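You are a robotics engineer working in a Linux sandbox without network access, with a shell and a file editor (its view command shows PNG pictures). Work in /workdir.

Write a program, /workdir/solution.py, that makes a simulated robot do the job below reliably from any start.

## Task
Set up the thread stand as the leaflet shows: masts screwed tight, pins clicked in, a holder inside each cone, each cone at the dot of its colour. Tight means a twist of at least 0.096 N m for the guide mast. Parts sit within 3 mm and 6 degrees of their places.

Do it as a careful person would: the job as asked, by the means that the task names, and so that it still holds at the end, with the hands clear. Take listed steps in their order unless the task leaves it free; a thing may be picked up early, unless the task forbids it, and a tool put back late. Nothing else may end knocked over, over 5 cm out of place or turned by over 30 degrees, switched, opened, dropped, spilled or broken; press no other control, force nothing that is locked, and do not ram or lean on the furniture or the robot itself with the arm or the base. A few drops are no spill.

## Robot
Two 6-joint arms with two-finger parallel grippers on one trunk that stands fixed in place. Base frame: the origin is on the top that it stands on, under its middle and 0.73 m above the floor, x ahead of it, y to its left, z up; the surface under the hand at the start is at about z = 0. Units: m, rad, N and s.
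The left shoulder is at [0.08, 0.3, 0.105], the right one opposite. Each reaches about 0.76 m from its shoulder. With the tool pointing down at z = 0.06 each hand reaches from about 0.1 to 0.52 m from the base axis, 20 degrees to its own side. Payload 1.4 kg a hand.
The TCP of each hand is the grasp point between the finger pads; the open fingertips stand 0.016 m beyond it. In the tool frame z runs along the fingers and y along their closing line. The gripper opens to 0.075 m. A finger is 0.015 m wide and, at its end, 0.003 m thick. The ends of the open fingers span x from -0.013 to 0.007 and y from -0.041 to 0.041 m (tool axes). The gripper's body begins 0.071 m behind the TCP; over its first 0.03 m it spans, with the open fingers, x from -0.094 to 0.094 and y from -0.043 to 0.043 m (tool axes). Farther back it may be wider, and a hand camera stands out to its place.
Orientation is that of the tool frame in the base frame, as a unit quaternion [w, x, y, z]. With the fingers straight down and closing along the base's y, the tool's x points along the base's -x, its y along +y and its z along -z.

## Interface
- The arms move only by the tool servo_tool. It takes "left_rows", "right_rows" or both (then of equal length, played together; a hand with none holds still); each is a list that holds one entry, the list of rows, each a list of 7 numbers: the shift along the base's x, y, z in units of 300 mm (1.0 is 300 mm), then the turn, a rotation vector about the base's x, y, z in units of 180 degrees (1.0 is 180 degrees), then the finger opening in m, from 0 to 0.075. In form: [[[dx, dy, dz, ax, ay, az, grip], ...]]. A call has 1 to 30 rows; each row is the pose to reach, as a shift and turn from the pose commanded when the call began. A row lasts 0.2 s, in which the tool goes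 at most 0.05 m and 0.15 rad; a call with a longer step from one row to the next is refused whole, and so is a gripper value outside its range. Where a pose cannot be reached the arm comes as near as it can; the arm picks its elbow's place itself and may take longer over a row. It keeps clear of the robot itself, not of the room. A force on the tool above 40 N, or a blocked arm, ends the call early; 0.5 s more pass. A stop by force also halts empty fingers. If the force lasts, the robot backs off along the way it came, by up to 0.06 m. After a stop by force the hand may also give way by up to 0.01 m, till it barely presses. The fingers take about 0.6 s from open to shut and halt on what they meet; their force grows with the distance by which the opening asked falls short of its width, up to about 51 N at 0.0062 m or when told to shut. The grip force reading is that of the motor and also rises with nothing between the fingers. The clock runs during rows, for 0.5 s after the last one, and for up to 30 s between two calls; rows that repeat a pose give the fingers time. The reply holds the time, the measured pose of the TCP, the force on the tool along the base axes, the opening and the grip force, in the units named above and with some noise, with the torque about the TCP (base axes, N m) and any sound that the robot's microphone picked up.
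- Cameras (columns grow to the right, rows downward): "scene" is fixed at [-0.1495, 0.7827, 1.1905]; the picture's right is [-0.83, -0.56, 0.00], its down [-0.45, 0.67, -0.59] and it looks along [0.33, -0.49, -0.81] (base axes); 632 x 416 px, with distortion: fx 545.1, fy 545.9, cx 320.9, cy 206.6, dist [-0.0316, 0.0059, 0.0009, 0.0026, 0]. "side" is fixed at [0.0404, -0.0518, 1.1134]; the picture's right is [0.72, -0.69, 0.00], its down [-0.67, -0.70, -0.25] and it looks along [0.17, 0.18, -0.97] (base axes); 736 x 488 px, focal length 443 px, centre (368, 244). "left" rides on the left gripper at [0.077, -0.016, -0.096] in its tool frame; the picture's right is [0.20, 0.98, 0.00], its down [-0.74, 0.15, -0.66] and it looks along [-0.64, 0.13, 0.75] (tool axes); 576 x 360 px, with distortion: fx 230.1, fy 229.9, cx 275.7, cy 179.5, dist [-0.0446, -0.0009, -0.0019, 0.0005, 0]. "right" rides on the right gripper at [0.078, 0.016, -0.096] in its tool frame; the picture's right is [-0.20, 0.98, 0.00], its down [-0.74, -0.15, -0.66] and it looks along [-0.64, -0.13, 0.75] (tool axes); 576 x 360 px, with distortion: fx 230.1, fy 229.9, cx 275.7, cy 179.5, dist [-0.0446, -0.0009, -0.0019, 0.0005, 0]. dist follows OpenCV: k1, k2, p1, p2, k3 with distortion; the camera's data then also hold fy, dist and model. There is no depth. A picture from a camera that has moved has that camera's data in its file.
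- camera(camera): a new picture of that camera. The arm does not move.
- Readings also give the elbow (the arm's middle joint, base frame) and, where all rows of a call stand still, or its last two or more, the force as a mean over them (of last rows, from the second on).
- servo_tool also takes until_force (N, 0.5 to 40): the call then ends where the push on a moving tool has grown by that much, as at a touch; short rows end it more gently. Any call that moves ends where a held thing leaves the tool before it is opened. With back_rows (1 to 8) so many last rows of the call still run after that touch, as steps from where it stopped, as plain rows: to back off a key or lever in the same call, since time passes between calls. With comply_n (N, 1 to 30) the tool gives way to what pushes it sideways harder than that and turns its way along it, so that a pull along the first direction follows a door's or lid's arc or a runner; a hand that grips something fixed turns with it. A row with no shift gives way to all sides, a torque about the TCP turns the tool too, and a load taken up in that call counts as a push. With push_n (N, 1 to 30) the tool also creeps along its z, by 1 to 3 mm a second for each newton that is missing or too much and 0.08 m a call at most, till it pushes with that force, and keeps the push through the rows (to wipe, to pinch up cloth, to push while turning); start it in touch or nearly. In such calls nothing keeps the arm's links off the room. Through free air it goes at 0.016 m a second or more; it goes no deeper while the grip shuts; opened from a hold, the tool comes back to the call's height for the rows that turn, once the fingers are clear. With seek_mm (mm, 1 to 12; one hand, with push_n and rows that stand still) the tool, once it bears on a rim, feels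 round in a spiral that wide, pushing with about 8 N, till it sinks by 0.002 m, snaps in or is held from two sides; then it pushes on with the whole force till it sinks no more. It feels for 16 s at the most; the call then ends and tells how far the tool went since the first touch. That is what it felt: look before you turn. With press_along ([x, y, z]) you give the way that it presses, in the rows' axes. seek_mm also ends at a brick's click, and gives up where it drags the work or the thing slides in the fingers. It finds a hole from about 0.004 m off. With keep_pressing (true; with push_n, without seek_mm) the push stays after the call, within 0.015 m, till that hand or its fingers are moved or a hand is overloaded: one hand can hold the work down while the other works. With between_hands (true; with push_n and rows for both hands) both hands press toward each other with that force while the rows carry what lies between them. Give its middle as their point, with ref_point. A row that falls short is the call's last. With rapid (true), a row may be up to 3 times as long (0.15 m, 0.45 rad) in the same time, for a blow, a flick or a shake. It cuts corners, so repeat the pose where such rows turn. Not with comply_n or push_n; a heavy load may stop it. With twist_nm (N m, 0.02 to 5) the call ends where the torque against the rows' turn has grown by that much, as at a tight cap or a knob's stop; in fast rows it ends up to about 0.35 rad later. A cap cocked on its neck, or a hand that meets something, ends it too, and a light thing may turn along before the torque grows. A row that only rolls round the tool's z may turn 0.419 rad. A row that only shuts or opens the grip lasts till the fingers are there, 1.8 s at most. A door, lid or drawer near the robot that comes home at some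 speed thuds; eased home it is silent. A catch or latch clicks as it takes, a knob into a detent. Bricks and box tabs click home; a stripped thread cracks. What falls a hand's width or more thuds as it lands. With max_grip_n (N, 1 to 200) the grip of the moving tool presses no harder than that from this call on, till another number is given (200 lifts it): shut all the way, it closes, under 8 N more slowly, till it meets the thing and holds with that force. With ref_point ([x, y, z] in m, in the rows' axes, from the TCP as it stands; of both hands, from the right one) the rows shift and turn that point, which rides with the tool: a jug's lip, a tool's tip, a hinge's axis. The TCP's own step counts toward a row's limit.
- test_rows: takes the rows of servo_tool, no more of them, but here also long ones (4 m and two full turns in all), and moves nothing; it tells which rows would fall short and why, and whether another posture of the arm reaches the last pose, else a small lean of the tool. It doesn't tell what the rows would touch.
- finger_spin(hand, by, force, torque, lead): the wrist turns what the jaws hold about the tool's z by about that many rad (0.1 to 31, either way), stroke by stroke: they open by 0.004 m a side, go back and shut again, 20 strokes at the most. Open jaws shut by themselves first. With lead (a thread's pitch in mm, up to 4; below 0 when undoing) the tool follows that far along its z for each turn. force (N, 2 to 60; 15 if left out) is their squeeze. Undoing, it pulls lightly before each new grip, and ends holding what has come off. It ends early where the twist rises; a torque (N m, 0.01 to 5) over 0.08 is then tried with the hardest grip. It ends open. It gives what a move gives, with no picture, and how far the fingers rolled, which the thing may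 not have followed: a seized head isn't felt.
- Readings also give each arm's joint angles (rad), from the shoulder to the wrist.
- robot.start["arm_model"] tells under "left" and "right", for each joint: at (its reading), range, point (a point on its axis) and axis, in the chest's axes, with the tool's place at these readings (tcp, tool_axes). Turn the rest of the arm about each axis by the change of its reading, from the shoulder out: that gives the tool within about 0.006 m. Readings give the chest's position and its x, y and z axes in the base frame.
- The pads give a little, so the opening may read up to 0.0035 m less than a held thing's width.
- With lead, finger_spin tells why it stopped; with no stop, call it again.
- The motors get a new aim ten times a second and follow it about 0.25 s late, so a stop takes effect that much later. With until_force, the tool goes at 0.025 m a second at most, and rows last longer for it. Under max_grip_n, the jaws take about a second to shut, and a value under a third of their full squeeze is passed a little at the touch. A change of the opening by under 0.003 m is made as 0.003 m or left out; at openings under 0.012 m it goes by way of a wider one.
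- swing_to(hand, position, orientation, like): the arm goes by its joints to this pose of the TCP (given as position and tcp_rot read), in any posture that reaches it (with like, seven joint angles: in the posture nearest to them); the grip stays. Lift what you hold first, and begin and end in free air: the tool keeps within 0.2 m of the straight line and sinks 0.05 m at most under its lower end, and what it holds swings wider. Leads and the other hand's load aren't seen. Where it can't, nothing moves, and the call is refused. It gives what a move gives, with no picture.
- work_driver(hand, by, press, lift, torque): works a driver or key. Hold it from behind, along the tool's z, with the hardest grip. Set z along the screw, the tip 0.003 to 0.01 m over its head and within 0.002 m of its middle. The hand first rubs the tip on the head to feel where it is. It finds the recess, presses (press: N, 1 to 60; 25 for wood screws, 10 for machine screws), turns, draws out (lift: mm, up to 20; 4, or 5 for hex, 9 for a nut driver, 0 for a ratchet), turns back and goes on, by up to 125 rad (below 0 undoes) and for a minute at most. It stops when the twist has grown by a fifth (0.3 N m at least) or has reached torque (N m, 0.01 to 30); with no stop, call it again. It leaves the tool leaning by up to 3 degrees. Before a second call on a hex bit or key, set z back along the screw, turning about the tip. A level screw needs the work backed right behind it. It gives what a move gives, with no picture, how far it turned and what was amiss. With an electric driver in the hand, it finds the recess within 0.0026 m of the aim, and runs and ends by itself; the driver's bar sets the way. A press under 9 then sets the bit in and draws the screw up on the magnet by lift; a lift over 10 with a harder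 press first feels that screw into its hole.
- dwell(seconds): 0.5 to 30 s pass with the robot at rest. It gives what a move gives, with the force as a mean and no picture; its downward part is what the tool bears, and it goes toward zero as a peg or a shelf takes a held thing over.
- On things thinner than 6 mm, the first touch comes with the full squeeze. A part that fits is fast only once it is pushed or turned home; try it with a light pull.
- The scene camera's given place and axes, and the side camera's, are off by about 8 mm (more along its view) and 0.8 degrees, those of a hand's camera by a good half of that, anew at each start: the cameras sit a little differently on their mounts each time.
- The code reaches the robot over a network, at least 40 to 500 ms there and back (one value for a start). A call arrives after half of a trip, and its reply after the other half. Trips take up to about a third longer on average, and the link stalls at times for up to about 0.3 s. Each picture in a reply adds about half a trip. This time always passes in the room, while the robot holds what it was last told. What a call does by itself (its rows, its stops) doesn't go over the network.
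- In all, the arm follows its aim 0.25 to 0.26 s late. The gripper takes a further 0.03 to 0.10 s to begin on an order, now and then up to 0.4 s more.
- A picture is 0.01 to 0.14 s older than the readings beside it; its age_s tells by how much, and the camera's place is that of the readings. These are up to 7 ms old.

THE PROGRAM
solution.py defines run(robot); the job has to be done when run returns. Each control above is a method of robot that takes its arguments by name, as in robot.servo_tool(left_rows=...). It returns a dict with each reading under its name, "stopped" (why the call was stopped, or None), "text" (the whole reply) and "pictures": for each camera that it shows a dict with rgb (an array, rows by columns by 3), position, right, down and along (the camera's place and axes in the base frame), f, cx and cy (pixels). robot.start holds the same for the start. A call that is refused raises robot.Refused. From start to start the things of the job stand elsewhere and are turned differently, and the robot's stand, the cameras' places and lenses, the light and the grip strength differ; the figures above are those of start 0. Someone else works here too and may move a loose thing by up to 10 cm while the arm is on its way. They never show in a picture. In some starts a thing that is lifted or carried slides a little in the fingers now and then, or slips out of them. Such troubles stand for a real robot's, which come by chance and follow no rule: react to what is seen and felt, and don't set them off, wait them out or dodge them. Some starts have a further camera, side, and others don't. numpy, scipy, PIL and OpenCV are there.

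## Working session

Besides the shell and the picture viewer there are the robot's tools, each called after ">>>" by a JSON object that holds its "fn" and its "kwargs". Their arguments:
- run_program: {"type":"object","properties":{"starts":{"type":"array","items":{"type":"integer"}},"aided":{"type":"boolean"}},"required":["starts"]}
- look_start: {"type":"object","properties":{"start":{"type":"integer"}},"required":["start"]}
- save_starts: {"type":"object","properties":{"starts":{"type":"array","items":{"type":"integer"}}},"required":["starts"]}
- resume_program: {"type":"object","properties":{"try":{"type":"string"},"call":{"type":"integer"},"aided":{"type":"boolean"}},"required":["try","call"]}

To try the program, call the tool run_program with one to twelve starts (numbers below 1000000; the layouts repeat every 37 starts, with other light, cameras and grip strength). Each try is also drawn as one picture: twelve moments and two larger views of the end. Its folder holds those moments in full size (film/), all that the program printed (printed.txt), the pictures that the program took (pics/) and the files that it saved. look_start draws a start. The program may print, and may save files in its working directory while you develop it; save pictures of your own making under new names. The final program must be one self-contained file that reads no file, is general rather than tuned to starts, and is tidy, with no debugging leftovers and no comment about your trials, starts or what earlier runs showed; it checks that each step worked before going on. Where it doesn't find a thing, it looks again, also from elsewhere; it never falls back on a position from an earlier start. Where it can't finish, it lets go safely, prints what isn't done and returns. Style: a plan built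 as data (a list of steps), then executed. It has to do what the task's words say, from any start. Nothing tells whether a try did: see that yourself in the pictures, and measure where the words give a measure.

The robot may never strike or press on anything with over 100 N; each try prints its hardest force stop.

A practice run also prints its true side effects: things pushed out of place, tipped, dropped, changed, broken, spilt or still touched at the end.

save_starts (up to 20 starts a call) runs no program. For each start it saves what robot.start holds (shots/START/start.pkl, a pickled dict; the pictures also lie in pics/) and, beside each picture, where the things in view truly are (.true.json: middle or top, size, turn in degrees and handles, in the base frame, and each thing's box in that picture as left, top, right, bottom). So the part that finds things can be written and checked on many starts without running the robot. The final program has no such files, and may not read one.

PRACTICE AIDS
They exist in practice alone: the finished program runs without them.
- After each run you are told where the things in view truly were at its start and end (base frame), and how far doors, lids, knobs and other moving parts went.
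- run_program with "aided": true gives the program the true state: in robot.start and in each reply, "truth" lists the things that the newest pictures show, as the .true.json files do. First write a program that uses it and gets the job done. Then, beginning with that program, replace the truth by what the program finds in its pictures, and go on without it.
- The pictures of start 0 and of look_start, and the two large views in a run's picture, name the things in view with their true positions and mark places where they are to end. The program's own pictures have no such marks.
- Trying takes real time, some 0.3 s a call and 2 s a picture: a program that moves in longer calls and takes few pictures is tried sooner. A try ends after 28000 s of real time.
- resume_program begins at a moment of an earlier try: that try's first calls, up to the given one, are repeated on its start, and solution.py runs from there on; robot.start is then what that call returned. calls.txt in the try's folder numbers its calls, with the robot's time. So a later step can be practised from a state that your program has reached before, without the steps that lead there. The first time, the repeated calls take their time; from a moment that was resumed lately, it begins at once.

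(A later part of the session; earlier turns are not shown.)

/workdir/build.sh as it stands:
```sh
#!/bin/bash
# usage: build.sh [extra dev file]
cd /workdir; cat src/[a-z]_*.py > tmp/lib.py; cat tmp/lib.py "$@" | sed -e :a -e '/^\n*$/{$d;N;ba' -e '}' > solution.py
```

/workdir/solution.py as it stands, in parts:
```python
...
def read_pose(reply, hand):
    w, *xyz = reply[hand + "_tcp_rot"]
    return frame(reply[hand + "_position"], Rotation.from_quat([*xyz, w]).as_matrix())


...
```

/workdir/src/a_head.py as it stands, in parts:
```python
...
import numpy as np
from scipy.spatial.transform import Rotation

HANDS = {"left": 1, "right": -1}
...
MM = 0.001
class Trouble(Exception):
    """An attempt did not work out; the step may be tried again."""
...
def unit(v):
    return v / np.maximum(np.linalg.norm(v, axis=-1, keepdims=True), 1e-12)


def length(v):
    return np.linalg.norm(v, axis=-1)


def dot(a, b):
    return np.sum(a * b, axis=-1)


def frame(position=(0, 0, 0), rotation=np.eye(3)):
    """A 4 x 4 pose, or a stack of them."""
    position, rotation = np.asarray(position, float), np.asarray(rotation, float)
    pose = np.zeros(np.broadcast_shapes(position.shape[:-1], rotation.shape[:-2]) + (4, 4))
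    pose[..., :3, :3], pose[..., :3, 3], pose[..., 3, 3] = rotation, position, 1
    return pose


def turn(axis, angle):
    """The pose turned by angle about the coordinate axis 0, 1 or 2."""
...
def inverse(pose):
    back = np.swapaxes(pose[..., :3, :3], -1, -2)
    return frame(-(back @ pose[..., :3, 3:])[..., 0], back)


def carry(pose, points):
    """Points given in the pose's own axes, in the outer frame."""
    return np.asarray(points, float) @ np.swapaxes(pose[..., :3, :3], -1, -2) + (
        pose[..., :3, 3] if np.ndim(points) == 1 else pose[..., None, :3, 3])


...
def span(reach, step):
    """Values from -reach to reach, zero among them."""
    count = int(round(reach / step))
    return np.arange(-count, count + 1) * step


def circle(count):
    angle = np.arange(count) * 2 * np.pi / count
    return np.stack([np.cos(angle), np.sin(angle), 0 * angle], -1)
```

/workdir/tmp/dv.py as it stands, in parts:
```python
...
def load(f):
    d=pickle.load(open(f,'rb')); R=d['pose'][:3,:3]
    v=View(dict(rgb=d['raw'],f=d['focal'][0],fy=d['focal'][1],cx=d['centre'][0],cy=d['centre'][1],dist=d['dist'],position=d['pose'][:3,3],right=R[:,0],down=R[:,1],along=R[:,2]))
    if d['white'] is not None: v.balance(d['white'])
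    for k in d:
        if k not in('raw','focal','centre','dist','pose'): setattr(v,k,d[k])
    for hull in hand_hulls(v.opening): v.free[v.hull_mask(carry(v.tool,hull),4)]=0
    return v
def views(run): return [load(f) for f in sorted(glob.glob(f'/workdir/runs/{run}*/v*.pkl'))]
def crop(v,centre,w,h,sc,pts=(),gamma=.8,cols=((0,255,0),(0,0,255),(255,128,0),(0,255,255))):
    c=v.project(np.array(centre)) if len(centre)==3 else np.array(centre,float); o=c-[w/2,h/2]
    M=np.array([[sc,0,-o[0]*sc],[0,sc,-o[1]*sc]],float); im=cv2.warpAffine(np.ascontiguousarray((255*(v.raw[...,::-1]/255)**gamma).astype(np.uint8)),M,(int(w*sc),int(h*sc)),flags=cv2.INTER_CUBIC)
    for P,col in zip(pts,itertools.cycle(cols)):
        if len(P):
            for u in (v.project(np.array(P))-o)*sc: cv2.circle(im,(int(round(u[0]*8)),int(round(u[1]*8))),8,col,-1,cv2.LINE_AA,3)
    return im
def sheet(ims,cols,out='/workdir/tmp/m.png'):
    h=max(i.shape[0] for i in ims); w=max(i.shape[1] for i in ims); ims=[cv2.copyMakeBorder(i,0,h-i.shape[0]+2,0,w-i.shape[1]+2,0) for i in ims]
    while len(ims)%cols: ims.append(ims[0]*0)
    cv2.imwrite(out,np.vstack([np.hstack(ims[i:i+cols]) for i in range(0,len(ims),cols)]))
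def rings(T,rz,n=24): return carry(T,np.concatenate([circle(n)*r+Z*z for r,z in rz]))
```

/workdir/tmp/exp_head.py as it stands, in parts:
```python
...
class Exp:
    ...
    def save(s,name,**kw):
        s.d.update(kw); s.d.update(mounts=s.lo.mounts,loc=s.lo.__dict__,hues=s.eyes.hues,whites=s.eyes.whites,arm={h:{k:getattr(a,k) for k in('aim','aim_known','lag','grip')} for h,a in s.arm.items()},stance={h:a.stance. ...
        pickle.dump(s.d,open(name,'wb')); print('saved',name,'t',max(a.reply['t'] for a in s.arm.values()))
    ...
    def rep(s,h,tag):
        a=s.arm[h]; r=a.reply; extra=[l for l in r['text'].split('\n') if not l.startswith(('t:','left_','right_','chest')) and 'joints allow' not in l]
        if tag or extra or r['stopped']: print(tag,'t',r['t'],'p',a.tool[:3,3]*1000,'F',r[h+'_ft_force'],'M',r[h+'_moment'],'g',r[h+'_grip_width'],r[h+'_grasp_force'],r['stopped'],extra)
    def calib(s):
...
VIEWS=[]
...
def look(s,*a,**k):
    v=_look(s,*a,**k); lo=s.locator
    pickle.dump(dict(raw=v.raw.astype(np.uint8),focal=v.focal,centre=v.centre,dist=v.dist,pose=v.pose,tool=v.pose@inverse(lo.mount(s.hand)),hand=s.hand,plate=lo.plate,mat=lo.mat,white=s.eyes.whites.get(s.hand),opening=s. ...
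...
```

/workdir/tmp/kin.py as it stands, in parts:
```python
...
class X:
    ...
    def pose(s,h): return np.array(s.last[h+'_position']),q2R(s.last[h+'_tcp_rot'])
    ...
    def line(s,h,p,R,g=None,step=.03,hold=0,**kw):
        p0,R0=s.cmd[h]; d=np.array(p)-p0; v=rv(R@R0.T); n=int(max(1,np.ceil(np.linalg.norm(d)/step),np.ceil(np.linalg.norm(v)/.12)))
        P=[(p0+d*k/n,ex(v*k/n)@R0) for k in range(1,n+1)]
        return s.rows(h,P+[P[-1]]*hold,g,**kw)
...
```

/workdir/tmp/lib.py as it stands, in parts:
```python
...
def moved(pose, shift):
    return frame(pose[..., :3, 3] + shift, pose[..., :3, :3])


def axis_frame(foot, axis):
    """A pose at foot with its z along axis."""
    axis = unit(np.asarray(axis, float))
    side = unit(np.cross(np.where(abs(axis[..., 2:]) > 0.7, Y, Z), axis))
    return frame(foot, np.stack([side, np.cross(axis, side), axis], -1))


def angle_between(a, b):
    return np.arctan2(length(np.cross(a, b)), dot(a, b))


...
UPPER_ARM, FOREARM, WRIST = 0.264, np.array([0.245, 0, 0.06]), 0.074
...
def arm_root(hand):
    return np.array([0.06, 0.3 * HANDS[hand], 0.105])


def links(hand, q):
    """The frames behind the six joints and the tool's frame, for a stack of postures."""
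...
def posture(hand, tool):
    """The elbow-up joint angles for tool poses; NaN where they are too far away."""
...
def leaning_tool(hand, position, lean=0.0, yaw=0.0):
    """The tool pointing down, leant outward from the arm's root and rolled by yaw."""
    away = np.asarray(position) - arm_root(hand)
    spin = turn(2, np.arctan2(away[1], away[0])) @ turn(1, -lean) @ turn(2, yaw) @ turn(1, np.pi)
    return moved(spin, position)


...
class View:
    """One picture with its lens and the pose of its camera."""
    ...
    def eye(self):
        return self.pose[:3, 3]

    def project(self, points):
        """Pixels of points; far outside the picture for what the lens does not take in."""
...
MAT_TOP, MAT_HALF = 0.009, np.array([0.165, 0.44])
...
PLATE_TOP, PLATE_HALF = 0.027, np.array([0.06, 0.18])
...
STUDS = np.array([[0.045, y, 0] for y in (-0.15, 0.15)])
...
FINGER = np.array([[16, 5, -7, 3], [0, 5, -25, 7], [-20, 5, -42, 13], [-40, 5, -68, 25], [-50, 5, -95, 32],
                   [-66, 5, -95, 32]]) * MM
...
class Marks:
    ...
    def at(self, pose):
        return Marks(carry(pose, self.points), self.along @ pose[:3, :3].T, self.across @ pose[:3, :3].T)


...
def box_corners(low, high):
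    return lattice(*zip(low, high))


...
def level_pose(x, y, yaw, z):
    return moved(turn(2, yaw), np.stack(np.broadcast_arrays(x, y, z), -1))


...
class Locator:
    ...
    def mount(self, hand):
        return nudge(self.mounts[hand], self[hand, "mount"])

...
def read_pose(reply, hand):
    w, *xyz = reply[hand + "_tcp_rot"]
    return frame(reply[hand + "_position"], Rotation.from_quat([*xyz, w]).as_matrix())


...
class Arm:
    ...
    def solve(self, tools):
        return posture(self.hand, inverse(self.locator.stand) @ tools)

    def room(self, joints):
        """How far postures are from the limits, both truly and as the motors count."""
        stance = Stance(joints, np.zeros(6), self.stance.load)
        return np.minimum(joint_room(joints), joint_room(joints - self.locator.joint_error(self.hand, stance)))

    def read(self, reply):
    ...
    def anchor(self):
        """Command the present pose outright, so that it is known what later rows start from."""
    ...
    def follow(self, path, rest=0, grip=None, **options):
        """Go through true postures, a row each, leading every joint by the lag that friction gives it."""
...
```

```bash
cd /workdir && cat > src/e_parts.py <<'EOF'
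# ---------------------------------------------------------------- the parts
# A round part's frame lies in its foot, z along its axis.

@dataclass(eq=False)
class Shape:
    """A round part as a stack of frusta: lower z, upper z, lower radius, upper radius."""
    name: str
    frusta: np.ndarray
    mass: float

    @property
    def height(self):
        return self.frusta[:, 1].max()

    def radius(self, z):
        return np.interp(z, self.frusta[:, :2].ravel(), self.frusta[:, 2:].ravel())


MAST = Shape("mast", np.array([[0, 135, 7.5, 7.5], [135, 150, 3, 3]]) * MM, 0.08)
PIN = Shape("pin", np.array([[0, 68, 4, 4]]) * MM, 0.025)
HOLDER = Shape("holder", np.array([[0, 28, 13, 10]]) * MM, 0.01)
CONE = Shape("cone", np.array([[0, 73, 24, 17], [73, 85, 10.5, 10]]) * MM, 0.06)
BAR = Shape("bar", np.array([[-165, 165, 8, 8]]) * MM, 0.06)


@dataclass(eq=False)
class Part:
    shape: Shape
    pose: np.ndarray
    colour: int = None

    @property
    def foot(self):
        return self.pose[:3, 3]

    @property
    def axis(self):
        return self.pose[:3, 2]


EOF
cat > src/f_plan.py <<'EOF'
# ---------------------------------------------------------------- keeping clear

def beads(start, end, radius, pitch=None):
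    """Spheres along a line: x, y, z and radius."""
    start, end = np.asarray(start, float), np.asarray(end, float)
    count = int(np.ceil(length(end - start) / (pitch or 1.3 * radius))) + 1
    return np.c_[np.linspace(start, end, count), np.full(count, radius)]


def finger_spheres():
    rows = []
    for z in np.array([14.5, 8, 0, -9, -19, -30, -42, -55]) * MM:
        front, back, thick = (np.interp(-z, -FINGER[:, 0], column) for column in FINGER.T[1:])
        radius = thick / 2
        rows.append(beads([front - radius, radius, z], [back + 0.6 * radius, radius, z], radius, 1.6 * radius + 3 * MM))
    return np.concatenate(rows)


def part_spheres(shape):
    spheres = []
    for low, high, wide, narrow in shape.frusta:
        if wide < 9 * MM:
            spheres.append(beads(Z * (low + wide), Z * (high - wide), wide, 9 * MM))
            continue
        for z in np.linspace(low + 4 * MM, high - 4 * MM, int((high - low) / 0.022) + 2):
            spheres.append(np.c_[circle(8) * (shape.radius(z) - 3 * MM) + Z * z, np.full(8, 4 * MM)])
    return np.concatenate(spheres)


FINGER_SPHERES = finger_spheres()
PALM_SPHERES = np.concatenate([beads([-0.081, y, -0.075], [-0.008, y, -0.075], 0.016, 0.025) for y in span(0.031, 0.031)]
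                              + [beads([-0.044, 0, -0.11], [-0.044, 0, -0.17], 0.033)])
# The links as rods: the frame that carries them, their ends and their radius.
LINK_RODS = ((1, 0 * Z, UPPER_ARM * Z, 0.046), (2, FOREARM * Z, FOREARM, 0.04), (3, 0 * Z, -WRIST * Z, 0.045))


def hand_spheres(hand, opening):
    finger = FINGER_SPHERES + [0, opening / 2, 0, 0]
    lens = np.array([0.086, -0.018 * HANDS[hand], -0.11])
    return np.concatenate([finger, finger * [1, -1, 1, 1], PALM_SPHERES, [[*lens, 0.022]],
                           beads([-0.01, 0, -0.125], lens + [-0.02, 0, -0.008], 0.014, 0.02)])


def part_rods(part):
    return [[*(part.foot + low * part.axis), *(part.foot + high * part.axis), wide, narrow]
            for low, high, wide, narrow in part.shape.frusta]


def arm_rods(frames):
    """An arm with its hand as rods, with room to spare."""
    hand = ((6, [-0.044, 0, -0.19], [-0.044, 0, -0.06], 0.07), (6, [-0.02, 0, -0.06], [-0.01, 0, 0.016], 0.055),
            (6, [0, 0, -0.115], [0.1, 0, -0.115], 0.035))
    rods = []
    for link, start, end, radius in LINK_RODS + hand:
        start, end = carry(frames[link], start), carry(frames[link], end)
        cap = unit(end - start) * radius * (link < 6)
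        rods.append([*(start - cap), *(end + cap), radius, radius])
    return rods


def box(pose, low, high):
    """A box as its middle's pose and its half size."""
    low, high = np.asarray(low, float), np.asarray(high, float)
    return pose @ frame((low + high) / 2), (high - low) / 2


class Obstacles:
    """Rods (two ends, two radii) and boxes."""

    def __init__(self, rods, boxes):
        rods = np.array(rods, np.float32)
        self.start, self.size = rods[:, :3], length(rods[:, 3:6] - rods[:, :3])
        self.way, self.wide, self.taper = unit(rods[:, 3:6] - rods[:, :3]), rods[:, 6], rods[:, 7] - rods[:, 6]
        into = inverse(np.array([pose for pose, _ in boxes])).astype(np.float32)
        self.box_axes = np.transpose(into[:, :3, :3], (1, 0, 2)).reshape(-1, 3)
        self.box_shift = into[:, :3, 3].T.reshape(-1, 1)
        self.box_half = np.array([half for _, half in boxes], np.float32).T.reshape(-1, 1)

    def distance(self, points):
        flat = points.reshape(-1, 3).astype(np.float32).T
        along = self.way @ flat - dot(self.start, self.way)[:, None]
        square = (flat * flat).sum(0) - 2 * self.start @ flat + dot(self.start, self.start)[:, None]
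        near = np.clip(along, 0, self.size[:, None])
        aside = np.sqrt(np.maximum(square - along * along, 0)) - self.wide[:, None] - near * (self.taper / self.size)[:, None]
        rods = (np.maximum(aside, 0) ** 2 + (along - near) ** 2).min(0)
        outside = np.maximum(abs(self.box_axes @ flat + self.box_shift) - self.box_half, 0) ** 2
        boxes = outside.reshape(3, -1, flat.shape[1]).sum(0).min(0)
        return np.sqrt(np.minimum(rods, boxes)).reshape(points.shape[:-1])


class Room:
    """The room that one arm has, with its fingers so far open and perhaps a part in them."""

    def __init__(self, arm, obstacles, opening, shape=None, in_hand=None):
        self.arm, self.obstacles = arm, obstacles
        spheres = hand_spheres(arm.hand, opening)
        if shape is not None:
            held = part_spheres(shape)
            spheres = np.r_[spheres, np.c_[carry(in_hand, held[:, :3]), held[:, 3]]]
        self.bodies = [(link, beads(start, end, radius)) for link, start, end, radius in LINK_RODS] + [(6, spheres)]
        self.radii = np.concatenate([spheres[:, 3] for _, spheres in self.bodies])

    def clearance(self, postures):
        """The least gap between the arm and anything else, for each posture."""
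        gaps = [np.zeros(0)]
        for first in range(0, len(postures), 48):
            frames = self.arm.locator.stand @ links(self.arm.hand, postures[first:first + 48])
            points = np.concatenate([carry(frames[:, link], spheres[:, :3]) for link, spheres in self.bodies], 1)
            gaps.append((self.obstacles.distance(points) - self.radii).min(1))
        return np.concatenate(gaps)

    def route(self, start, goal, margin=0.015):
        """Postures from start to goal that keep the margin; near both ends less will do."""
        ends = np.array([start, goal])
        least = self.clearance(ends) - 2 * MM

        def clear(postures):
            near = least + 0.08 * abs(postures[:, None] - ends).max(2)
            return self.clearance(postures) >= np.minimum(margin, near.min(1))

        def leg(a, b):
            return np.linspace(a, b, int(length((b - a) * JOINT_SWEEP) / 0.012) + 2)

        if clear(leg(start, goal)).all():
            return ends
        chance = np.random.default_rng(0)
        for scatter in (0.15, 0.3, 0.5):
            share = np.clip(chance.uniform(-0.4, 1.4, (260, 1)), 0, 1)
            nodes = start + share * (goal - start) + chance.normal(size=(260, 6)) * scatter * [0.7, 1, 1, 1.3, 1, 1.3]
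            nodes -= chance.uniform(0, 2 * scatter, (260, 1)) * [0, 1, 0, 0, 0, 0]
            nodes = nodes[self.arm.room(nodes) > 0.03]
            nodes = np.r_[ends, nodes[clear(nodes)][:70]]
            costs = length((nodes[:, None] - nodes) * JOINT_SWEEP) + 0.03
            checked = set()
            for _ in range(400):
                total, before = dijkstra(costs, indices=0, return_predecessors=True)
                if np.isinf(total[1]):
                    break
                chain = [1]
                while chain[0]:
                    chain.insert(0, before[chain[0]])
                for a, b in zip(chain, chain[1:]):
                    if (a, b) not in checked and not clear(leg(nodes[a], nodes[b])).all():
                        costs[a, b] = costs[b, a] = 0
                        break
                    checked.add((a, b))
                else:
                    return nodes[chain]
        raise Trouble(f"the {self.arm.hand} arm finds no free way")


JOINT_SWEEP = np.array([0.45, 0.45, 0.4, 0.27, 0.22, 0.12])


def eased(corners, pace=0.045):
    """Rows along a route that start and end gently, and slow down at its corners."""
    rows = []
    for a, b in zip(corners, corners[1:]):
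        count = int(max(length((b - a) * JOINT_SWEEP) / pace, abs(b - a).max() / 0.12) * 1.25) + 2
        part = np.arange(1, count + 1) / count
        rows.append(a + (b - a) * (part + part * part * (3 - 2 * part))[:, None] / 2)
    return np.concatenate(rows)


class World:
    """What stands on the table, as far as it is known."""

    def __init__(self, locator, arms):
        self.locator, self.arms, self.parts = locator, arms, []

    def obstacles(self, hand, without=()):
        locator = self.locator
        mat, plate = locator.mat, locator.plate
        boxes = [box(np.eye(4), [-2, -2, -1], [2, 2, 0]), box(mat, np.r_[-MAT_HALF, -0.1], np.r_[MAT_HALF, 0]),
                 box(plate, np.r_[-PLATE_HALF, -0.1], np.r_[PLATE_HALF, 0])]
        boxes += [box(mat @ pose, low, high) for pose, low, high in FITTINGS]
        boxes += [box(frame(arm_root(side) * [1, 1, 0]), [-0.05, -0.105, -0.1], [0.045, 0.105, 0.025]) for side in HANDS]
        rods = [[0, 0, 0, 0, 0, 1.2, 0.04, 0.04], [0, 0, 0, 0, 0, 0.03, 0.06, 0.06]]
        rods += [[*(arm_root(side) * [1, 1, 0]), *(arm_root(side) - Z * 0.05), 0.04, 0.04] for side in HANDS]
        rods += [[*stud, *(stud + Z * STUD_HEIGHT), 4 * MM, 4 * MM] for stud in carry(plate, STUDS)]
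        for other in self.arms.values():
            if other.hand != hand:
                rods += arm_rods(locator.stand @ links(other.hand, other.joints))
        rods += [rod for part in self.parts if part not in without for rod in part_rods(part)]
        return Obstacles(rods, boxes)


STUD_HEIGHT = 0.014
FITTINGS = [(frame([0.19, 0, 0]) @ turn(1, 0.2), [0, -0.24, -0.1], [0.3, 0.24, 0.3]),
            (np.eye(4), [0.075, -0.43, 0], [0.105, -0.2, 0.012]),
            (np.eye(4), [0.045, -0.11, 0], [0.075, -0.09, 0.008]), (np.eye(4), [0.045, 0.09, 0], [0.075, 0.11, 0.008])]


EOF
sed -i 's/^from scipy.spatial.transform import Rotation/from scipy.sparse.csgraph import dijkstra\nfrom scipy.spatial.transform import Rotation/' src/a_head.py
./build.sh && cat > tmp/t7.py <<'EOF'
from dv import *
st=pickle.load(open('/workdir/shots/12/start.pkl','rb'))
ims=[]
for cam in ('scene','side'):
    if cam not in st['pictures']: continue
    v=View(st['pictures'][cam]); sc=2
    im=cv2.resize(v.raw[...,::-1].astype(np.uint8),None,fx=sc,fy=sc,interpolation=cv2.INTER_CUBIC)
    for h in HANDS:
        q=posture(h,read_pose(st,h)); F=links(h,q)
        B=[(l,beads(s,e,r)) for l,s,e,r in LINK_RODS]+[(6,hand_spheres(h,.075))]
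        for l,S in B:
            P=carry(F[l],S[:,:3])
            for p,r in zip(P,S[:,3]):
                u=(v.project(p)+.5)*sc; cv2.circle(im,(int(u[0]),int(u[1])),int(r/((p-v.eye)@v.pose[:3,2])*v.focal[0]*sc),(0,255,0),1)
    M=level_pose(.35,.04,0,.009)
    bs=[box(M@p,l,h) for p,l,h in FITTINGS]+[box(frame(arm_root(side) * [1, 1, 0]), [-0.05, -0.105, 0], [0.045, 0.105, 0.025]) for side in HANDS]+[box(np.eye(4),[-.04,-.04,0],[.04,.04,.6])]
    for p,h in bs:
        C=carry(p,box_corners(-h,h)); U=((v.project(C)+.5)*sc).astype(int)
        for i in range(8):
            for b in (1,2,4):
                if i&b==0: cv2.line(im,tuple(U[i].tolist()),tuple(U[i|b].tolist()),(0,0,255),1)
    ims.append(im)
sheet(ims[:1],1); sheet(ims[1:],1,'/workdir/tmp/m1.png')
EOF
cd tmp && python3 t7.py
```

```text
(no output)
```

View /workdir/tmp/m.png

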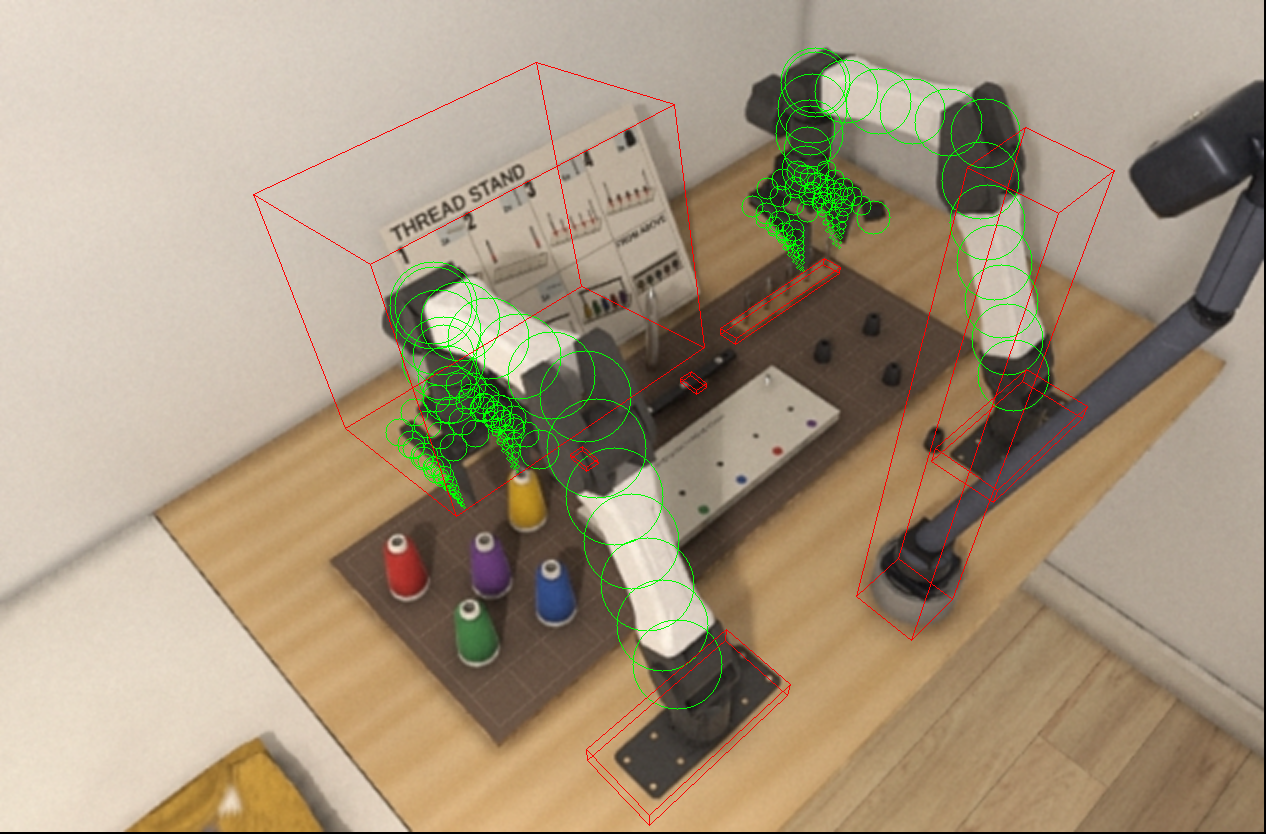

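```bash
cd /workdir && python3 - <<'EOF'
import re
s=open('src/f_plan.py').read()
s=s.replace("(3, 0 * Z, -WRIST * Z, 0.045))","(3, 0 * Z, -WRIST * Z, 0.045),\n             (4, 0 * X, 0.055 * X, 0.036))")
s=s.replace("[-0.05, -0.105, -0.1], [0.045, 0.105, 0.025]","[-0.038, -0.102, -0.1], [0.038, 0.102, 0.02]")
s=s.replace("rods = [[0, 0, 0, 0, 0, 1.2, 0.04, 0.04], [0, 0, 0, 0, 0, 0.03, 0.06, 0.06]]","rods = [[0, 0, 0, 0, 0, 1.2, 0.035, 0.035], [0, 0, 0, 0, 0, 0.08, 0.048, 0.048]]")
open('src/f_plan.py','w').write(s)
EOF
cat >> tmp/exp_head.py <<'EOF'
def world12(x):
    x.w=w=World(x.lo,x.arm); P=x.lo.plate
    x.M=M=P@frame([.06,0,-.018])
    m=x.lo['mat']; d=carry(inverse(x.lo.mat),M[:3,3]); k=np.round(d[:2]/.05)*.05; print('mat shift',d*1000); x.lo.state[x.lo.at['mat']][:2]+=carry(turn(2,m[2]),np.r_[k,0])[:2]
    T=x.lo.mat@inverse(level_pose(.35,.04,0,.009))
    x.masts=[Part(MAST,x.lo.mat@frame([.125,y,0])) for y in(-.07,.07)]
    x.pins=[Part(PIN,x.lo.mat@frame([.09,-.225-.045*k,0])) for k in range(5)]
    x.holders=[Part(HOLDER,T@frame(p)) for p in ([.117,-.201,0],[.226,-.25,.009],[.133,-.389,0],[.322,-.217,.009],[.308,-.31,.009])]
    x.cones=[Part(CONE,T@frame([*p,.009])) for p in ([.396,.262],[.291,.422],[.269,.325],[.417,.428],[.35,.355])]
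    x.bar=Part(BAR,x.lo.mat@axis_frame([.06,0,.012],Y))
    w.parts=x.masts+x.pins+x.holders+x.cones+[x.bar]
def travel(x,h,q,held=None,inh=None,without=(),**kw):
    a=x.arm[h]; a.anchor(); room=Room(a,x.w.obstacles(h,(held,)+tuple(without)),a.stance.opening,held.shape if held else None,inh)
    t=time.process_time(); r=room.route(a.joints,q); a.follow(eased(r),**kw); x.rep(h,None)
def vantage(x,h,target,dist,way,n=3000,held=None,inh=None):
    a=x.arm[h]; rng=np.random.default_rng(1); away=target-arm_root(h)
    R=turn(2,np.arctan2(away[1],away[0])+rng.uniform(-1.5,1.5,n))@turn(1,-rng.uniform(-.3,.9,n))@turn(2,rng.uniform(-2,2,n))@turn(1,np.pi)
    ray=unit(np.c_[rng.uniform(-.75,.75,n),rng.uniform(-.5,.05,n),np.ones(n)])*dist*rng.uniform(.9,1.1,(n,1))
    loc=carry(x.lo.mount(h),ray); T=moved(R,target-(R[:,:3,:3]@loc[...,None])[...,0]); q=a.solve(T); ok=a.room(q)>.05; T,q=T[ok],q[ok]
    C=T@x.lo.mount(h); cost=angle_between(C[:,:3,3]-target,np.array(way,float))+.25*length((q-a.joints)*JOINT_SWEEP)+.5*(1+C[:,2,2])
    o=np.argsort(cost)[:200]; c=Room(a,x.w.obstacles(h,(held,)),a.stance.opening,held.shape if held else None,inh).clearance(q[o]); o=o[c>.018]
    if len(o): return q[o[0]]
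EOF
cat > tmp/e4.py <<'EOF'
def run(robot):
    x=Exp(robot,'/workdir/tmp/s_cal.pkl'); world12(x); x.save('/workdir/tmp/s_cal2.pkl')
    def tour(h,target,dist,ways):
        for w in ways:
            q=vantage(x,h,target,dist,w)
            if q is None: print('none',w); continue
            travel(x,h,q,rest=1); v=x.arm[h].look(); print(len(VIEWS)-1,h,(v.eye-target)*1000,v.plate_met,v.plate_seen,v.mat_met,v.mat_seen)
    W=[(-1,0,.7),(0,-1,.7),(0,1,.7),(-1,-1,.6),(-1,1,.6),(0,0,1)]
    tour('right',x.P(.042,-.15,.035),.12,W+[(1,0,1)])
    tour('right',x.masts[0].foot+Z*.07,.17,W[:5])
    tour('right',x.masts[0].foot+Z*.01,.12,W[:2])
    tour('right',x.pins[1].foot+Z*.04,.14,W)
    tour('right',x.holders[1].foot+Z*.014,.12,W)
    tour('right',x.bar.foot-Y*.13,.12,W[3:])
    travel(x,'right',x.arm['right'].solve(leaning_tool('right',np.array([.3,-.33,.2]),.35)))
    tour('left',x.P(.042,.15,.035),.12,W)
    tour('left',x.cones[2].foot+Z*.04,.17,W)
    tour('left',x.masts[1].foot+Z*.07,.17,W[:3])
EOF
./build.sh tmp/exp_head.py tmp/e4.py
```

```text
(no output)
```

>>> {"fn": "resume_program", "kwargs": {"try": "008_start12", "call": 32}}

```text
start 12: the program crashed; ended at 53 s after 0 calls; force stops 0; side effects: none; picture: runs/012_start12/film.png
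truly, at the start (base frame, m): thread stand base middle [0.29, 0.04, 0.025], turned -90.0 degrees; cone holder middle [0.117, -0.201, 0.014], turned -143.0 degrees; thread cone middle [0.396, 0.262, 0.052], turned -15.0 degrees; cone holder middle [0.226, -0.25, 0.023], turned -1.0 degrees; thread cone middle [0.291, 0.422, 0.052], turned 86.0 degrees; cone holder middle [0.133, -0.389, 0.014], turned 141.0 degrees; thread cone middle [0.269, 0.325, 0.052], turned -27.0 degrees; cone holder middle [0.322, -0.217, 0.023], turned -171.0 degrees; thread cone middle [0.417, 0.428, 0.052], turned -114.0 degrees; cone holder middle [0.308, -0.31, 0.023], turned -3.0 degrees; thread cone middle [0.35, 0.355, 0.052], turned -90.0 degrees; thread guide bar middle [0.41, 0.04, 0.021], turned -90.0 degrees; spool pin middle [0.44, -0.185, 0.043], turned -90.0 degrees; spool pin middle [0.44, -0.23, 0.043], turned -90.0 degrees; spool pin middle [0.44, -0.275, 0.043], turned -90.0 degrees; spool pin middle [0.44, -0.32, 0.043], turned -90.0 degrees
truly, at the end (base frame, m): thread stand base middle [0.29, 0.04, 0.025], turned -90.0 degrees; cone holder middle [0.117, -0.201, 0.014], turned -143.0 degrees; thread cone middle [0.396, 0.262, 0.052], turned -15.0 degrees; cone holder middle [0.226, -0.25, 0.023], turned -1.0 degrees; thread cone middle [0.291, 0.422, 0.052], turned 86.0 degrees; thread cone middle [0.269, 0.325, 0.052], turned -27.0 degrees; cone holder middle [0.322, -0.217, 0.023], turned -171.0 degrees; thread cone middle [0.417, 0.428, 0.052], turned -114.0 degrees; cone holder middle [0.308, -0.31, 0.023], turned -3.0 degrees; thread cone middle [0.35, 0.355, 0.052], turned -90.0 degrees; thread guide bar middle [0.41, 0.04, 0.021], turned -90.0 degrees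; spool pin middle [0.44, -0.185, 0.043], turned -90.0 degrees; spool pin middle [0.44, -0.23, 0.043], turned -90.0 degrees; spool pin middle [0.44, -0.275, 0.043], turned -90.0 degrees; spool pin middle [0.44, -0.32, 0.043], turned -90.0 degrees; spool pin middle [0.44, -0.365, 0.043], turned -90.0 degrees
mat shift [ 50.  -49.9   0. ]
saved /workdir/tmp/s_cal2.pkl t 52.9
none (-1, 0, 0.7)
none (0, -1, 0.7)
none (0, 1, 0.7)
none (-1, -1, 0.6)
none (-1, 1, 0.6)
none (0, 0, 1)
none (1, 0, 1)
none (-1, 0, 0.7)
none (0, -1, 0.7)
none (0, 1, 0.7)
none (-1, -1, 0.6)
none (-1, 1, 0.6)
none (-1, 0, 0.7)
none (0, -1, 0.7)
none (-1, 0, 0.7)
none (0, -1, 0.7)
none (0, 1, 0.7)
none (-1, -1, 0.6)
none (-1, 1, 0.6)
none (0, 0, 1)
none (-1, 0, 0.7)
none (0, -1, 0.7)
none (0, 1, 0.7)
none (-1, -1, 0.6)
none (-1, 1, 0.6)
none (0, 0, 1)
none (-1, -1, 0.6)
none (-1, 1, 0.6)
none (0, 0, 1)
Traceback (most recent call last):
  File "solution.py", line 1221, in run
    travel(x,'right',x.arm['right'].solve(leaning_tool('right',np.array([.3,-.33,.2]),.35)))
    ~~~~~~^^^^^^^^^^^^^^^^^^^^^^^^^^^^^^^^^^^^^^^^^^^^^^^^^^^^^^^^^^^^^^^^^^^^^^^^^^^^^^^^^^
  File "solution.py", line 1198, in travel
    t=time.process_time(); r=room.route(a.joints,q); a.follow(eased(r),**kw); x.rep(h,None)
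                             ~~~~~~~~~~^^^^^^^^^^^^
  File "solution.py", line 934, in route
    raise Trouble(f"the {self.arm.hand} arm finds no free way")
<run_path>.Trouble: the right arm finds no free way
```

```bash
cd /workdir && python3 - <<'EOF'
s=open('src/f_plan.py').read()
s=s.replace("((1, 0 * Z, UPPER_ARM * Z, 0.046)","((1, 0.1 * Z, UPPER_ARM * Z, 0.046)")
s=s.replace("*(arm_root(side) - Z * 0.05), 0.04, 0.04]","*arm_root(side), 0.04, 0.04]")
open('src/f_plan.py','w').write(s)
EOF
./build.sh tmp/exp_head.py tmp/e4.py
cat > tmp/dry.py <<'EOF'
# kinematic dry run of solution.py: python3 dry.py state.pkl
import sys,os,pickle,runpy,numpy as np,time
from scipy.spatial.transform import Rotation
os.makedirs('/tmp/dry',exist_ok=True); os.chdir('/tmp/dry')
G=runpy.run_path('/workdir/solution.py'); G=G['run'].__globals__
st=pickle.load(open('/workdir/shots/12/start.pkl','rb')); d=pickle.load(open(sys.argv[1],'rb'))
class R:
    class Refused(Exception): pass
    def __init__(s):
        s.T={h:G['forward'](h,d['stance'][h]['q']) for h in('left','right')}; s.g={h:d['stance'][h]['opening'] for h in s.T}; s.t=0; s.n=0; s.start=s.reply()
    def reply(s):
        r=dict(st,stopped=None,text='',t=s.t); s.n+=1
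        for h,T in s.T.items():
            x=Rotation.from_matrix(T[:3,:3]).as_quat(); r[h+'_position']=T[:3,3].tolist(); r[h+'_tcp_rot']=[x[3],*x[:3]]; r[h+'_grip_width']=s.g[h]
        return r
    def servo_tool(s,**k):
        for h in s.T:
            if h+'_rows' in k: r=np.array(k[h+'_rows'][0]); s.T[h]=G['nudge'](s.T[h],r[-1,:6]*([.3]*3+[np.pi]*3)); s.g[h]=r[-1,6]; s.t+=.2*len(r)+.7
        return s.reply()
    def swing_to(s,hand,position,orientation,like): return s.reply()
    def finger_spin(s,**k): return s.reply()
    def dwell(s,**k): return s.reply()
    def camera(s,camera): return dict(pictures=st['pictures'])
def take_in(s,view,hand,stance,held=()):
    view.hand,view.pose=hand,s.locator.camera(hand,stance); view.plate_seen=view.plate_met=view.mat_seen=view.mat_met=0
G['Eyes'].take_in=take_in; G['Exp'].save=lambda s,*a,**k:s.d.update(k)
t=time.time(); r=R(); G['run'](r); print('calls',r.n,'t',r.t,'cpu',time.time()-t)
EOF
python3 tmp/dry.py /workdir/tmp/s_cal.pkl
```

```text
mat shift [ 50.  -49.9   0. ]
None t 3.5 p [ 353.6 -124.3   58.2] F [-1.0, 0.3, 0.1] M [0.01, -0.02, 0.03] g 0.075 0.0 None ['']
0 right [-87.2   1.2  62.7] 0 0 0 0
None t 7.8 p [387.6 -94.   62.1] F [-1.0, 0.3, 0.1] M [0.01, -0.02, 0.03] g 0.075 0.0 None ['']
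1 right [ -4.2 -85.4  71.8] 0 0 0 0
None t 14.3 p [ 393.3 -111.3   65.6] F [-1.0, 0.3, 0.1] M [0.01, -0.02, 0.03] g 0.075 0.0 None ['']
2 right [18.6 97.5 74.7] 0 0 0 0
None t 19.200000000000003 p [ 367.  -125.1   56.8] F [-1.0, 0.3, 0.1] M [0.01, -0.02, 0.03] g 0.075 0.0 None ['']
3 right [-68.8 -74.6  41.2] 0 0 0 0
None t 22.700000000000003 p [364.  -43.   44.2] F [-1.0, 0.3, 0.1] M [0.01, -0.02, 0.03] g 0.075 0.0 None ['']
4 right [-74.7  90.3  49.8] 0 0 0 0
None t 27.800000000000004 p [338.5 -58.8  54.7] F [-1.0, 0.3, 0.1] M [0.01, -0.02, 0.03] g 0.075 0.0 None ['']
5 right [ 12.1 -22.3 124.6] 0 0 0 0
None t 30.700000000000003 p [351.7 -41.1  68.9] F [-1.0, 0.3, 0.1] M [0.01, -0.02, 0.03] g 0.075 0.0 None ['']
6 right [ 79.  -32.   95.7] 0 0 0 0
None t 39.50000000000001 p [374.5 -70.2  77.2] F [-1.0, 0.3, 0.1] M [0.01, -0.02, 0.03] g 0.075 0.0 None ['']
7 right [-141.3    0.5  100.9] 0 0 0 0
None t 48.90000000000001 p [408.1 -94.6  76.7] F [-1.0, 0.3, 0.1] M [0.01, -0.02, 0.03] g 0.075 0.0 None ['']
8 right [ -22.2 -141.9   95.5] 0 0 0 0
None t 59.500000000000014 p [471.3 -30.8 124.7] F [-1.0, 0.3, 0.1] M [0.01, -0.02, 0.03] g 0.075 0.0 None ['']
9 right [ 11.5  62.2 147. ] 0 0 0 0
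None t 68.30000000000001 p [395.7 -38.2  82.6] F [-1.0, 0.3, 0.1] M [0.01, -0.02, 0.03] g 0.075 0.0 None ['']
10 right [-119.7 -109.3   71.3] 0 0 0 0
None t 77.10000000000001 p [371.5 -26.5  86.8] F [-1.0, 0.3, 0.1] M [0.01, -0.02, 0.03] g 0.075 0.0 None ['']
11 right [-105.2   76.4  100.9] 0 0 0 0
none (-1, 0, 0.7)
none (0, -1, 0.7)
None t 83.80000000000001 p [ 424.6 -157.8   66.9] F [-1.0, 0.3, 0.1] M [0.01, -0.02, 0.03] g 0.075 0.0 None ['']
12 right [-113.3   13.1   66.5] 0 0 0 0
None t 87.30000000000001 p [ 438.  -215.    66.9] F [-1.0, 0.3, 0.1] M [0.01, -0.02, 0.03] g 0.075 0.0 None ['']
13 right [  -1.3 -105.3   72.3] 0 0 0 0
None t 96.90000000000002 p [ 348.1 -197.2   67.3] F [-1.0, 0.3, 0.1] M [0.01, -0.02, 0.03] g 0.075 0.0 None ['']
14 right [-25.1  98.   97.2] 0 0 0 0
None t 105.90000000000002 p [ 431.5 -237.6   66.9] F [-1.0, 0.3, 0.1] M [0.01, -0.02, 0.03] g 0.075 0.0 None ['']
15 right [-89.9 -99.2  51.5] 0 0 0 0
None t 113.50000000000003 p [ 354.6 -231.5   49.3] F [-1.0, 0.3, 0.1] M [0.01, -0.02, 0.03] g 0.075 0.0 None ['']
16 right [-90.7  98.7  60.2] 0 0 0 0
None t 118.00000000000003 p [ 428.4 -270.2   70.3] F [-1.0, 0.3, 0.1] M [0.01, -0.02, 0.03] g 0.075 0.0 None ['']
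17 right [ 25.8   4.3 129.2] 0 0 0 0
none (-1, 0, 0.7)
None t 127.00000000000003 p [ 233.6 -217.4   48.2] F [-1.0, 0.3, 0.1] M [0.01, -0.02, 0.03] g 0.075 0.0 None ['']
18 right [  6.2 -80.8  84.6] 0 0 0 0
None t 135.00000000000003 p [ 286.9 -261.7   63.3] F [-1.0, 0.3, 0.1] M [0.01, -0.02, 0.03] g 0.075 0.0 None ['']
19 right [11.9 79.6 99.6] 0 0 0 0
None t 141.10000000000002 p [ 226.6 -229.8   63.4] F [-1.0, 0.3, 0.1] M [0.01, -0.02, 0.03] g 0.075 0.0 None ['']
20 right [-79.3 -74.3  55.4] 0 0 0 0
None t 146.8 p [ 236.5 -248.9   46. ] F [-1.0, 0.3, 0.1] M [0.01, -0.02, 0.03] g 0.075 0.0 None ['']
21 right [-79.9  75.   42.8] 0 0 0 0
None t 151.10000000000002 p [ 239.5 -288.7   47. ] F [-1.0, 0.3, 0.1] M [0.01, -0.02, 0.03] g 0.075 0.0 None ['']
22 right [-17.4  20.9 124.8] 0 0 0 0
None t 157.40000000000003 p [400.6 -63.6  43.1] F [-1.0, 0.3, 0.1] M [0.01, -0.02, 0.03] g 0.075 0.0 None ['']
23 right [-62.8 -83.7  53.1] 0 0 0 0
None t 162.90000000000003 p [ 384.  -119.8   50.3] F [-1.0, 0.3, 0.1] M [0.01, -0.02, 0.03] g 0.075 0.0 None ['']
24 right [-92.6  54.9  61.2] 0 0 0 0
none (0, 0, 1)
None t 166.80000000000004 p [ 297.6 -327.5  203.6] F [-1.0, 0.3, 0.1] M [0.01, -0.02, 0.03] g 0.075 0.0 None ['']
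None t 170.50000000000003 p [336.2 177.9  55.6] F [0.1, -0.5, 0.2] M [-0.01, -0.01, -0.02] g 0.075 0.1 None ['']
25 left [-94.9  -6.7  66.6] 0 0 0 0
None t 175.40000000000003 p [350.2 205.5  76.6] F [0.1, -0.5, 0.2] M [-0.01, -0.01, -0.02] g 0.075 0.1 None ['']
26 left [  -8.1 -104.2   62.6] 0 0 0 0
None t 183.20000000000002 p [396.2 206.5  41.4] F [0.1, -0.5, 0.2] M [-0.01, -0.01, -0.02] g 0.075 0.1 None ['']
27 left [12.3 99.8 57.4] 0 0 0 0
None t 187.9 p [346.2 167.6  65.7] F [0.1, -0.5, 0.2] M [-0.01, -0.01, -0.02] g 0.075 0.1 None ['']
28 left [-84.3 -74.   48.8] 0 0 0 0
none (-1, 1, 0.6)
None t 192.8 p [348.5 155.1  61.9] F [0.1, -0.5, 0.2] M [-0.01, -0.01, -0.02] g 0.075 0.1 None ['']
29 left [  7.6  33.7 120.6] 0 0 0 0
None t 200.4 p [167.6 380.3  63.1] F [0.1, -0.5, 0.2] M [-0.01, -0.01, -0.02] g 0.075 0.1 None ['']
30 left [-134.4  -11.9  106.8] 0 0 0 0
None t 205.5 p [299.6 232.9  70.2] F [0.1, -0.5, 0.2] M [-0.01, -0.01, -0.02] g 0.075 0.1 None ['']
31 left [  -1.6 -142.2  123.8] 0 0 0 0
None t 210.8 p [316.3 380.3  87.5] F [0.1, -0.5, 0.2] M [-0.01, -0.01, -0.02] g 0.075 0.1 None ['']
32 left [ -2.6 120.1 113.8] 0 0 0 0
None t 215.10000000000002 p [225.2 234.7  65.1] F [0.1, -0.5, 0.2] M [-0.01, -0.01, -0.02] g 0.075 0.1 None ['']
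33 left [-125.8 -100.3   88.7] 0 0 0 0
None t 220.40000000000003 p [232.1 364.5  93.1] F [0.1, -0.5, 0.2] M [-0.01, -0.01, -0.02] g 0.075 0.1 None ['']
34 left [-87.9 112.8 109.5] 0 0 0 0
None t 224.50000000000003 p [274.2 278.1  94.7] F [0.1, -0.5, 0.2] M [-0.01, -0.01, -0.02] g 0.075 0.1 None ['']
35 left [ 15.9  -3.8 157.7] 0 0 0 0
None t 227.80000000000004 p [382.9  61.9  90.5] F [0.1, -0.5, 0.2] M [-0.01, -0.01, -0.02] g 0.075 0.1 None ['']
36 left [-160.   -14.6   93.6] 0 0 0 0
None t 233.70000000000005 p [449.3  85.8 112. ] F [0.1, -0.5, 0.2] M [-0.01, -0.01, -0.02] g 0.075 0.1 None ['']
37 left [ -37.9 -135.1   95.7] 0 0 0 0
None t 242.30000000000004 p [465.3 160.4 119.1] F [0.1, -0.5, 0.2] M [-0.01, -0.01, -0.02] g 0.075 0.1 None ['']
38 left [-11.  143.1 106. ] 0 0 0 0
calls 54 t 242.30000000000004 cpu 3.545551300048828
```

>>> {"fn": "resume_program", "kwargs": {"try": "008_start12", "call": 32}}

```text
start 12: the program ran to its end; ended at 311 s after 94 calls; force stops 0; side effects: none; picture: runs/013_start12/film.png
truly, at the start (base frame, m): thread stand base middle [0.29, 0.04, 0.025], turned -90.0 degrees; cone holder middle [0.117, -0.201, 0.014], turned -143.0 degrees; thread cone middle [0.396, 0.262, 0.052], turned -15.0 degrees; cone holder middle [0.226, -0.25, 0.023], turned -1.0 degrees; thread cone middle [0.291, 0.422, 0.052], turned 86.0 degrees; cone holder middle [0.133, -0.389, 0.014], turned 141.0 degrees; thread cone middle [0.269, 0.325, 0.052], turned -27.0 degrees; cone holder middle [0.322, -0.217, 0.023], turned -171.0 degrees; thread cone middle [0.417, 0.428, 0.052], turned -114.0 degrees; cone holder middle [0.308, -0.31, 0.023], turned -3.0 degrees; thread cone middle [0.35, 0.355, 0.052], turned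 -90.0 degrees; thread guide bar middle [0.41, 0.04, 0.021], turned -90.0 degrees; spool pin middle [0.44, -0.185, 0.043], turned -90.0 degrees; spool pin middle [0.44, -0.23, 0.043], turned -90.0 degrees; spool pin middle [0.44, -0.275, 0.043], turned -90.0 degrees; spool pin middle [0.44, -0.32, 0.043], turned -90.0 degrees
truly, at the end (base frame, m): thread stand base middle [0.29, 0.04, 0.025], turned -90.0 degrees; cone holder middle [0.117, -0.201, 0.014], turned -143.0 degrees; thread cone middle [0.396, 0.262, 0.052], turned -15.0 degrees; cone holder middle [0.226, -0.25, 0.023], turned -1.0 degrees; thread cone middle [0.291, 0.422, 0.052], turned 86.0 degrees; thread cone middle [0.337, 0.266, 0.052], turned -26.0 degrees; cone holder middle [0.322, -0.217, 0.023], turned -171.0 degrees; thread cone middle [0.417, 0.428, 0.052], turned -114.0 degrees; cone holder middle [0.308, -0.31, 0.023], turned -3.0 degrees; thread cone middle [0.35, 0.355, 0.052], turned -90.0 degrees; thread guide bar middle [0.41, 0.04, 0.021], turned -90.0 degrees; spool pin middle [0.44, -0.185, 0.043], turned -90.0 degrees; spool pin middle [0.44, -0.23, 0.043], turned -90.0 degrees; spool pin middle [0.44, -0.275, 0.043], turned -90.0 degrees; spool pin middle [0.44, -0.32, 0.043], turned -90.0 degrees; spool pin middle [0.44, -0.365, 0.043], turned -90.0 degrees
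mat shift [ 50.  -49.9   0. ]
saved /workdir/tmp/s_cal2.pkl t 52.9
0 right [-87.5  -2.9  66.6] 34 35 150 202
1 right [ -4.1 -92.8  70.4] 107 114 97 132
2 right [ 9.1 97.  77.6] 28 28 147 196
3 right [-70.1 -74.2  38.1] 71 77 57 120
4 right [-76.1  83.   50.4] 49 52 99 170
5 right [  9.7 -26.3 126.5] 106 106 93 98
6 right [ 79.8 -35.   90.9] 152 194 89 110
7 right [-144.9    3.5   99.1] 63 67 130 139
8 right [ -21.8 -149.3   94.1] 0 0 184 193
9 right [-60.5  68.9 138.8] 9 9 110 114
10 right [-116.4 -117.7   68.2] 18 18 102 124
11 right [-113.2   78.5  100.4] 99 99 137 149
none (-1, 0, 0.7)
none (0, -1, 0.7)
12 right [-126.3   13.8   85. ] 13 13 67 73
13 right [  -1.6 -109.8   72. ] 50 68 140 186
14 right [-21.2  98.2 104.5] 68 68 170 189
15 right [ -90.7 -101.4   54.8] 3 24 96 126
16 right [-95.6  97.1  59.4] 0 0 158 188
17 right [ 24.9   8.3 127.2] 0 0 181 186
none (-1, 0, 0.7)
18 right [  4.2 -87.5  85.9] 79 95 146 183
19 right [  7.2  82.  101.2] 0 0 150 171
20 right [-75.1 -76.5  57.2] 48 125 118 179
None t 206.1 p [ 263.6 -232.    58.9] F [2.9, -0.9, 2.3] M [0.06, -0.08, 0.05] g 0.0749 0.1 None ["right hand out of reach, approached as far as the arm can: row 13 (row 13: the arm would meet the robot's body; short by 0.003 m and 0.052 rad)"]
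21 right [-76.5  -7.1  66. ] 101 114 127 178
22 right [-21.2  23.  121. ] 0 0 137 139
23 right [-68.3 -92.8  54.4] 142 227 75 119
24 right [-92.   52.7  67.2] 23 23 123 179
none (0, 0, 1)
25 left [-91.6   0.6  70.5] 59 60 120 175
26 left [  -4.5 -102.6   68.4] 43 50 147 166
27 left [ 13.4 103.7  63.2] 150 167 64 82
28 left [-77.8 -69.5  47.4] 42 44 107 148
none (-1, 1, 0.6)
29 left [  3.2  40.3 121.7] 120 120 114 117
30 left [-132.6   -4.1  108.6] 0 0 85 98
31 left [   0.3 -135.   126.2] 55 60 166 170
32 left [ -5.7 143.   95.6] 91 128 132 139
33 left [-124.5  -92.6   90.2] 105 107 143 164
34 left [-90.9 117.6 107.9] 30 32 141 162
35 left [ 12.    8.3 164.3] 11 13 148 159
36 left [-160.3   -1.7   96.9] 87 91 129 138
37 left [ -43.5 -136.4   97.5] 71 71 101 111
38 left [-12.1 145.4 109.6] 154 154 93 99
```

```bash
cd /workdir/tmp && cat > t8.py <<'EOF'
from dv import *
V=views('013')
ims=[]
for i in [0,1,2,3,4,6,25,26,27,28]:
    v=V[i]; y=-.15 if i<20 else .15
    T=v.plate@frame([.042,y,0]); ims.append(crop(v,carry(T,[0,0,.007]),56,56,5,[rings(T,[(.004,0),(.004,.014)],12)]))
for i in [7,8,9,10,11,36,37,38]:
    pass
sheet(ims,5)
ims=[]
for i in [7,8,9,10,11,36,37,38]:
    v=V[i]; y=-.07 if i<20 else .07
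    T=v.mat@frame([.125,y,0]); ims.append(crop(v,carry(T,[0,0,.085]),110,240,1.7*1.5,[rings(T,[(.0075,0),(.0075,.135),(.003,.15)],8)]))
sheet(ims,4,'/workdir/tmp/m1.png')
EOF
python3 t8.py
```

```text
(no output)
```

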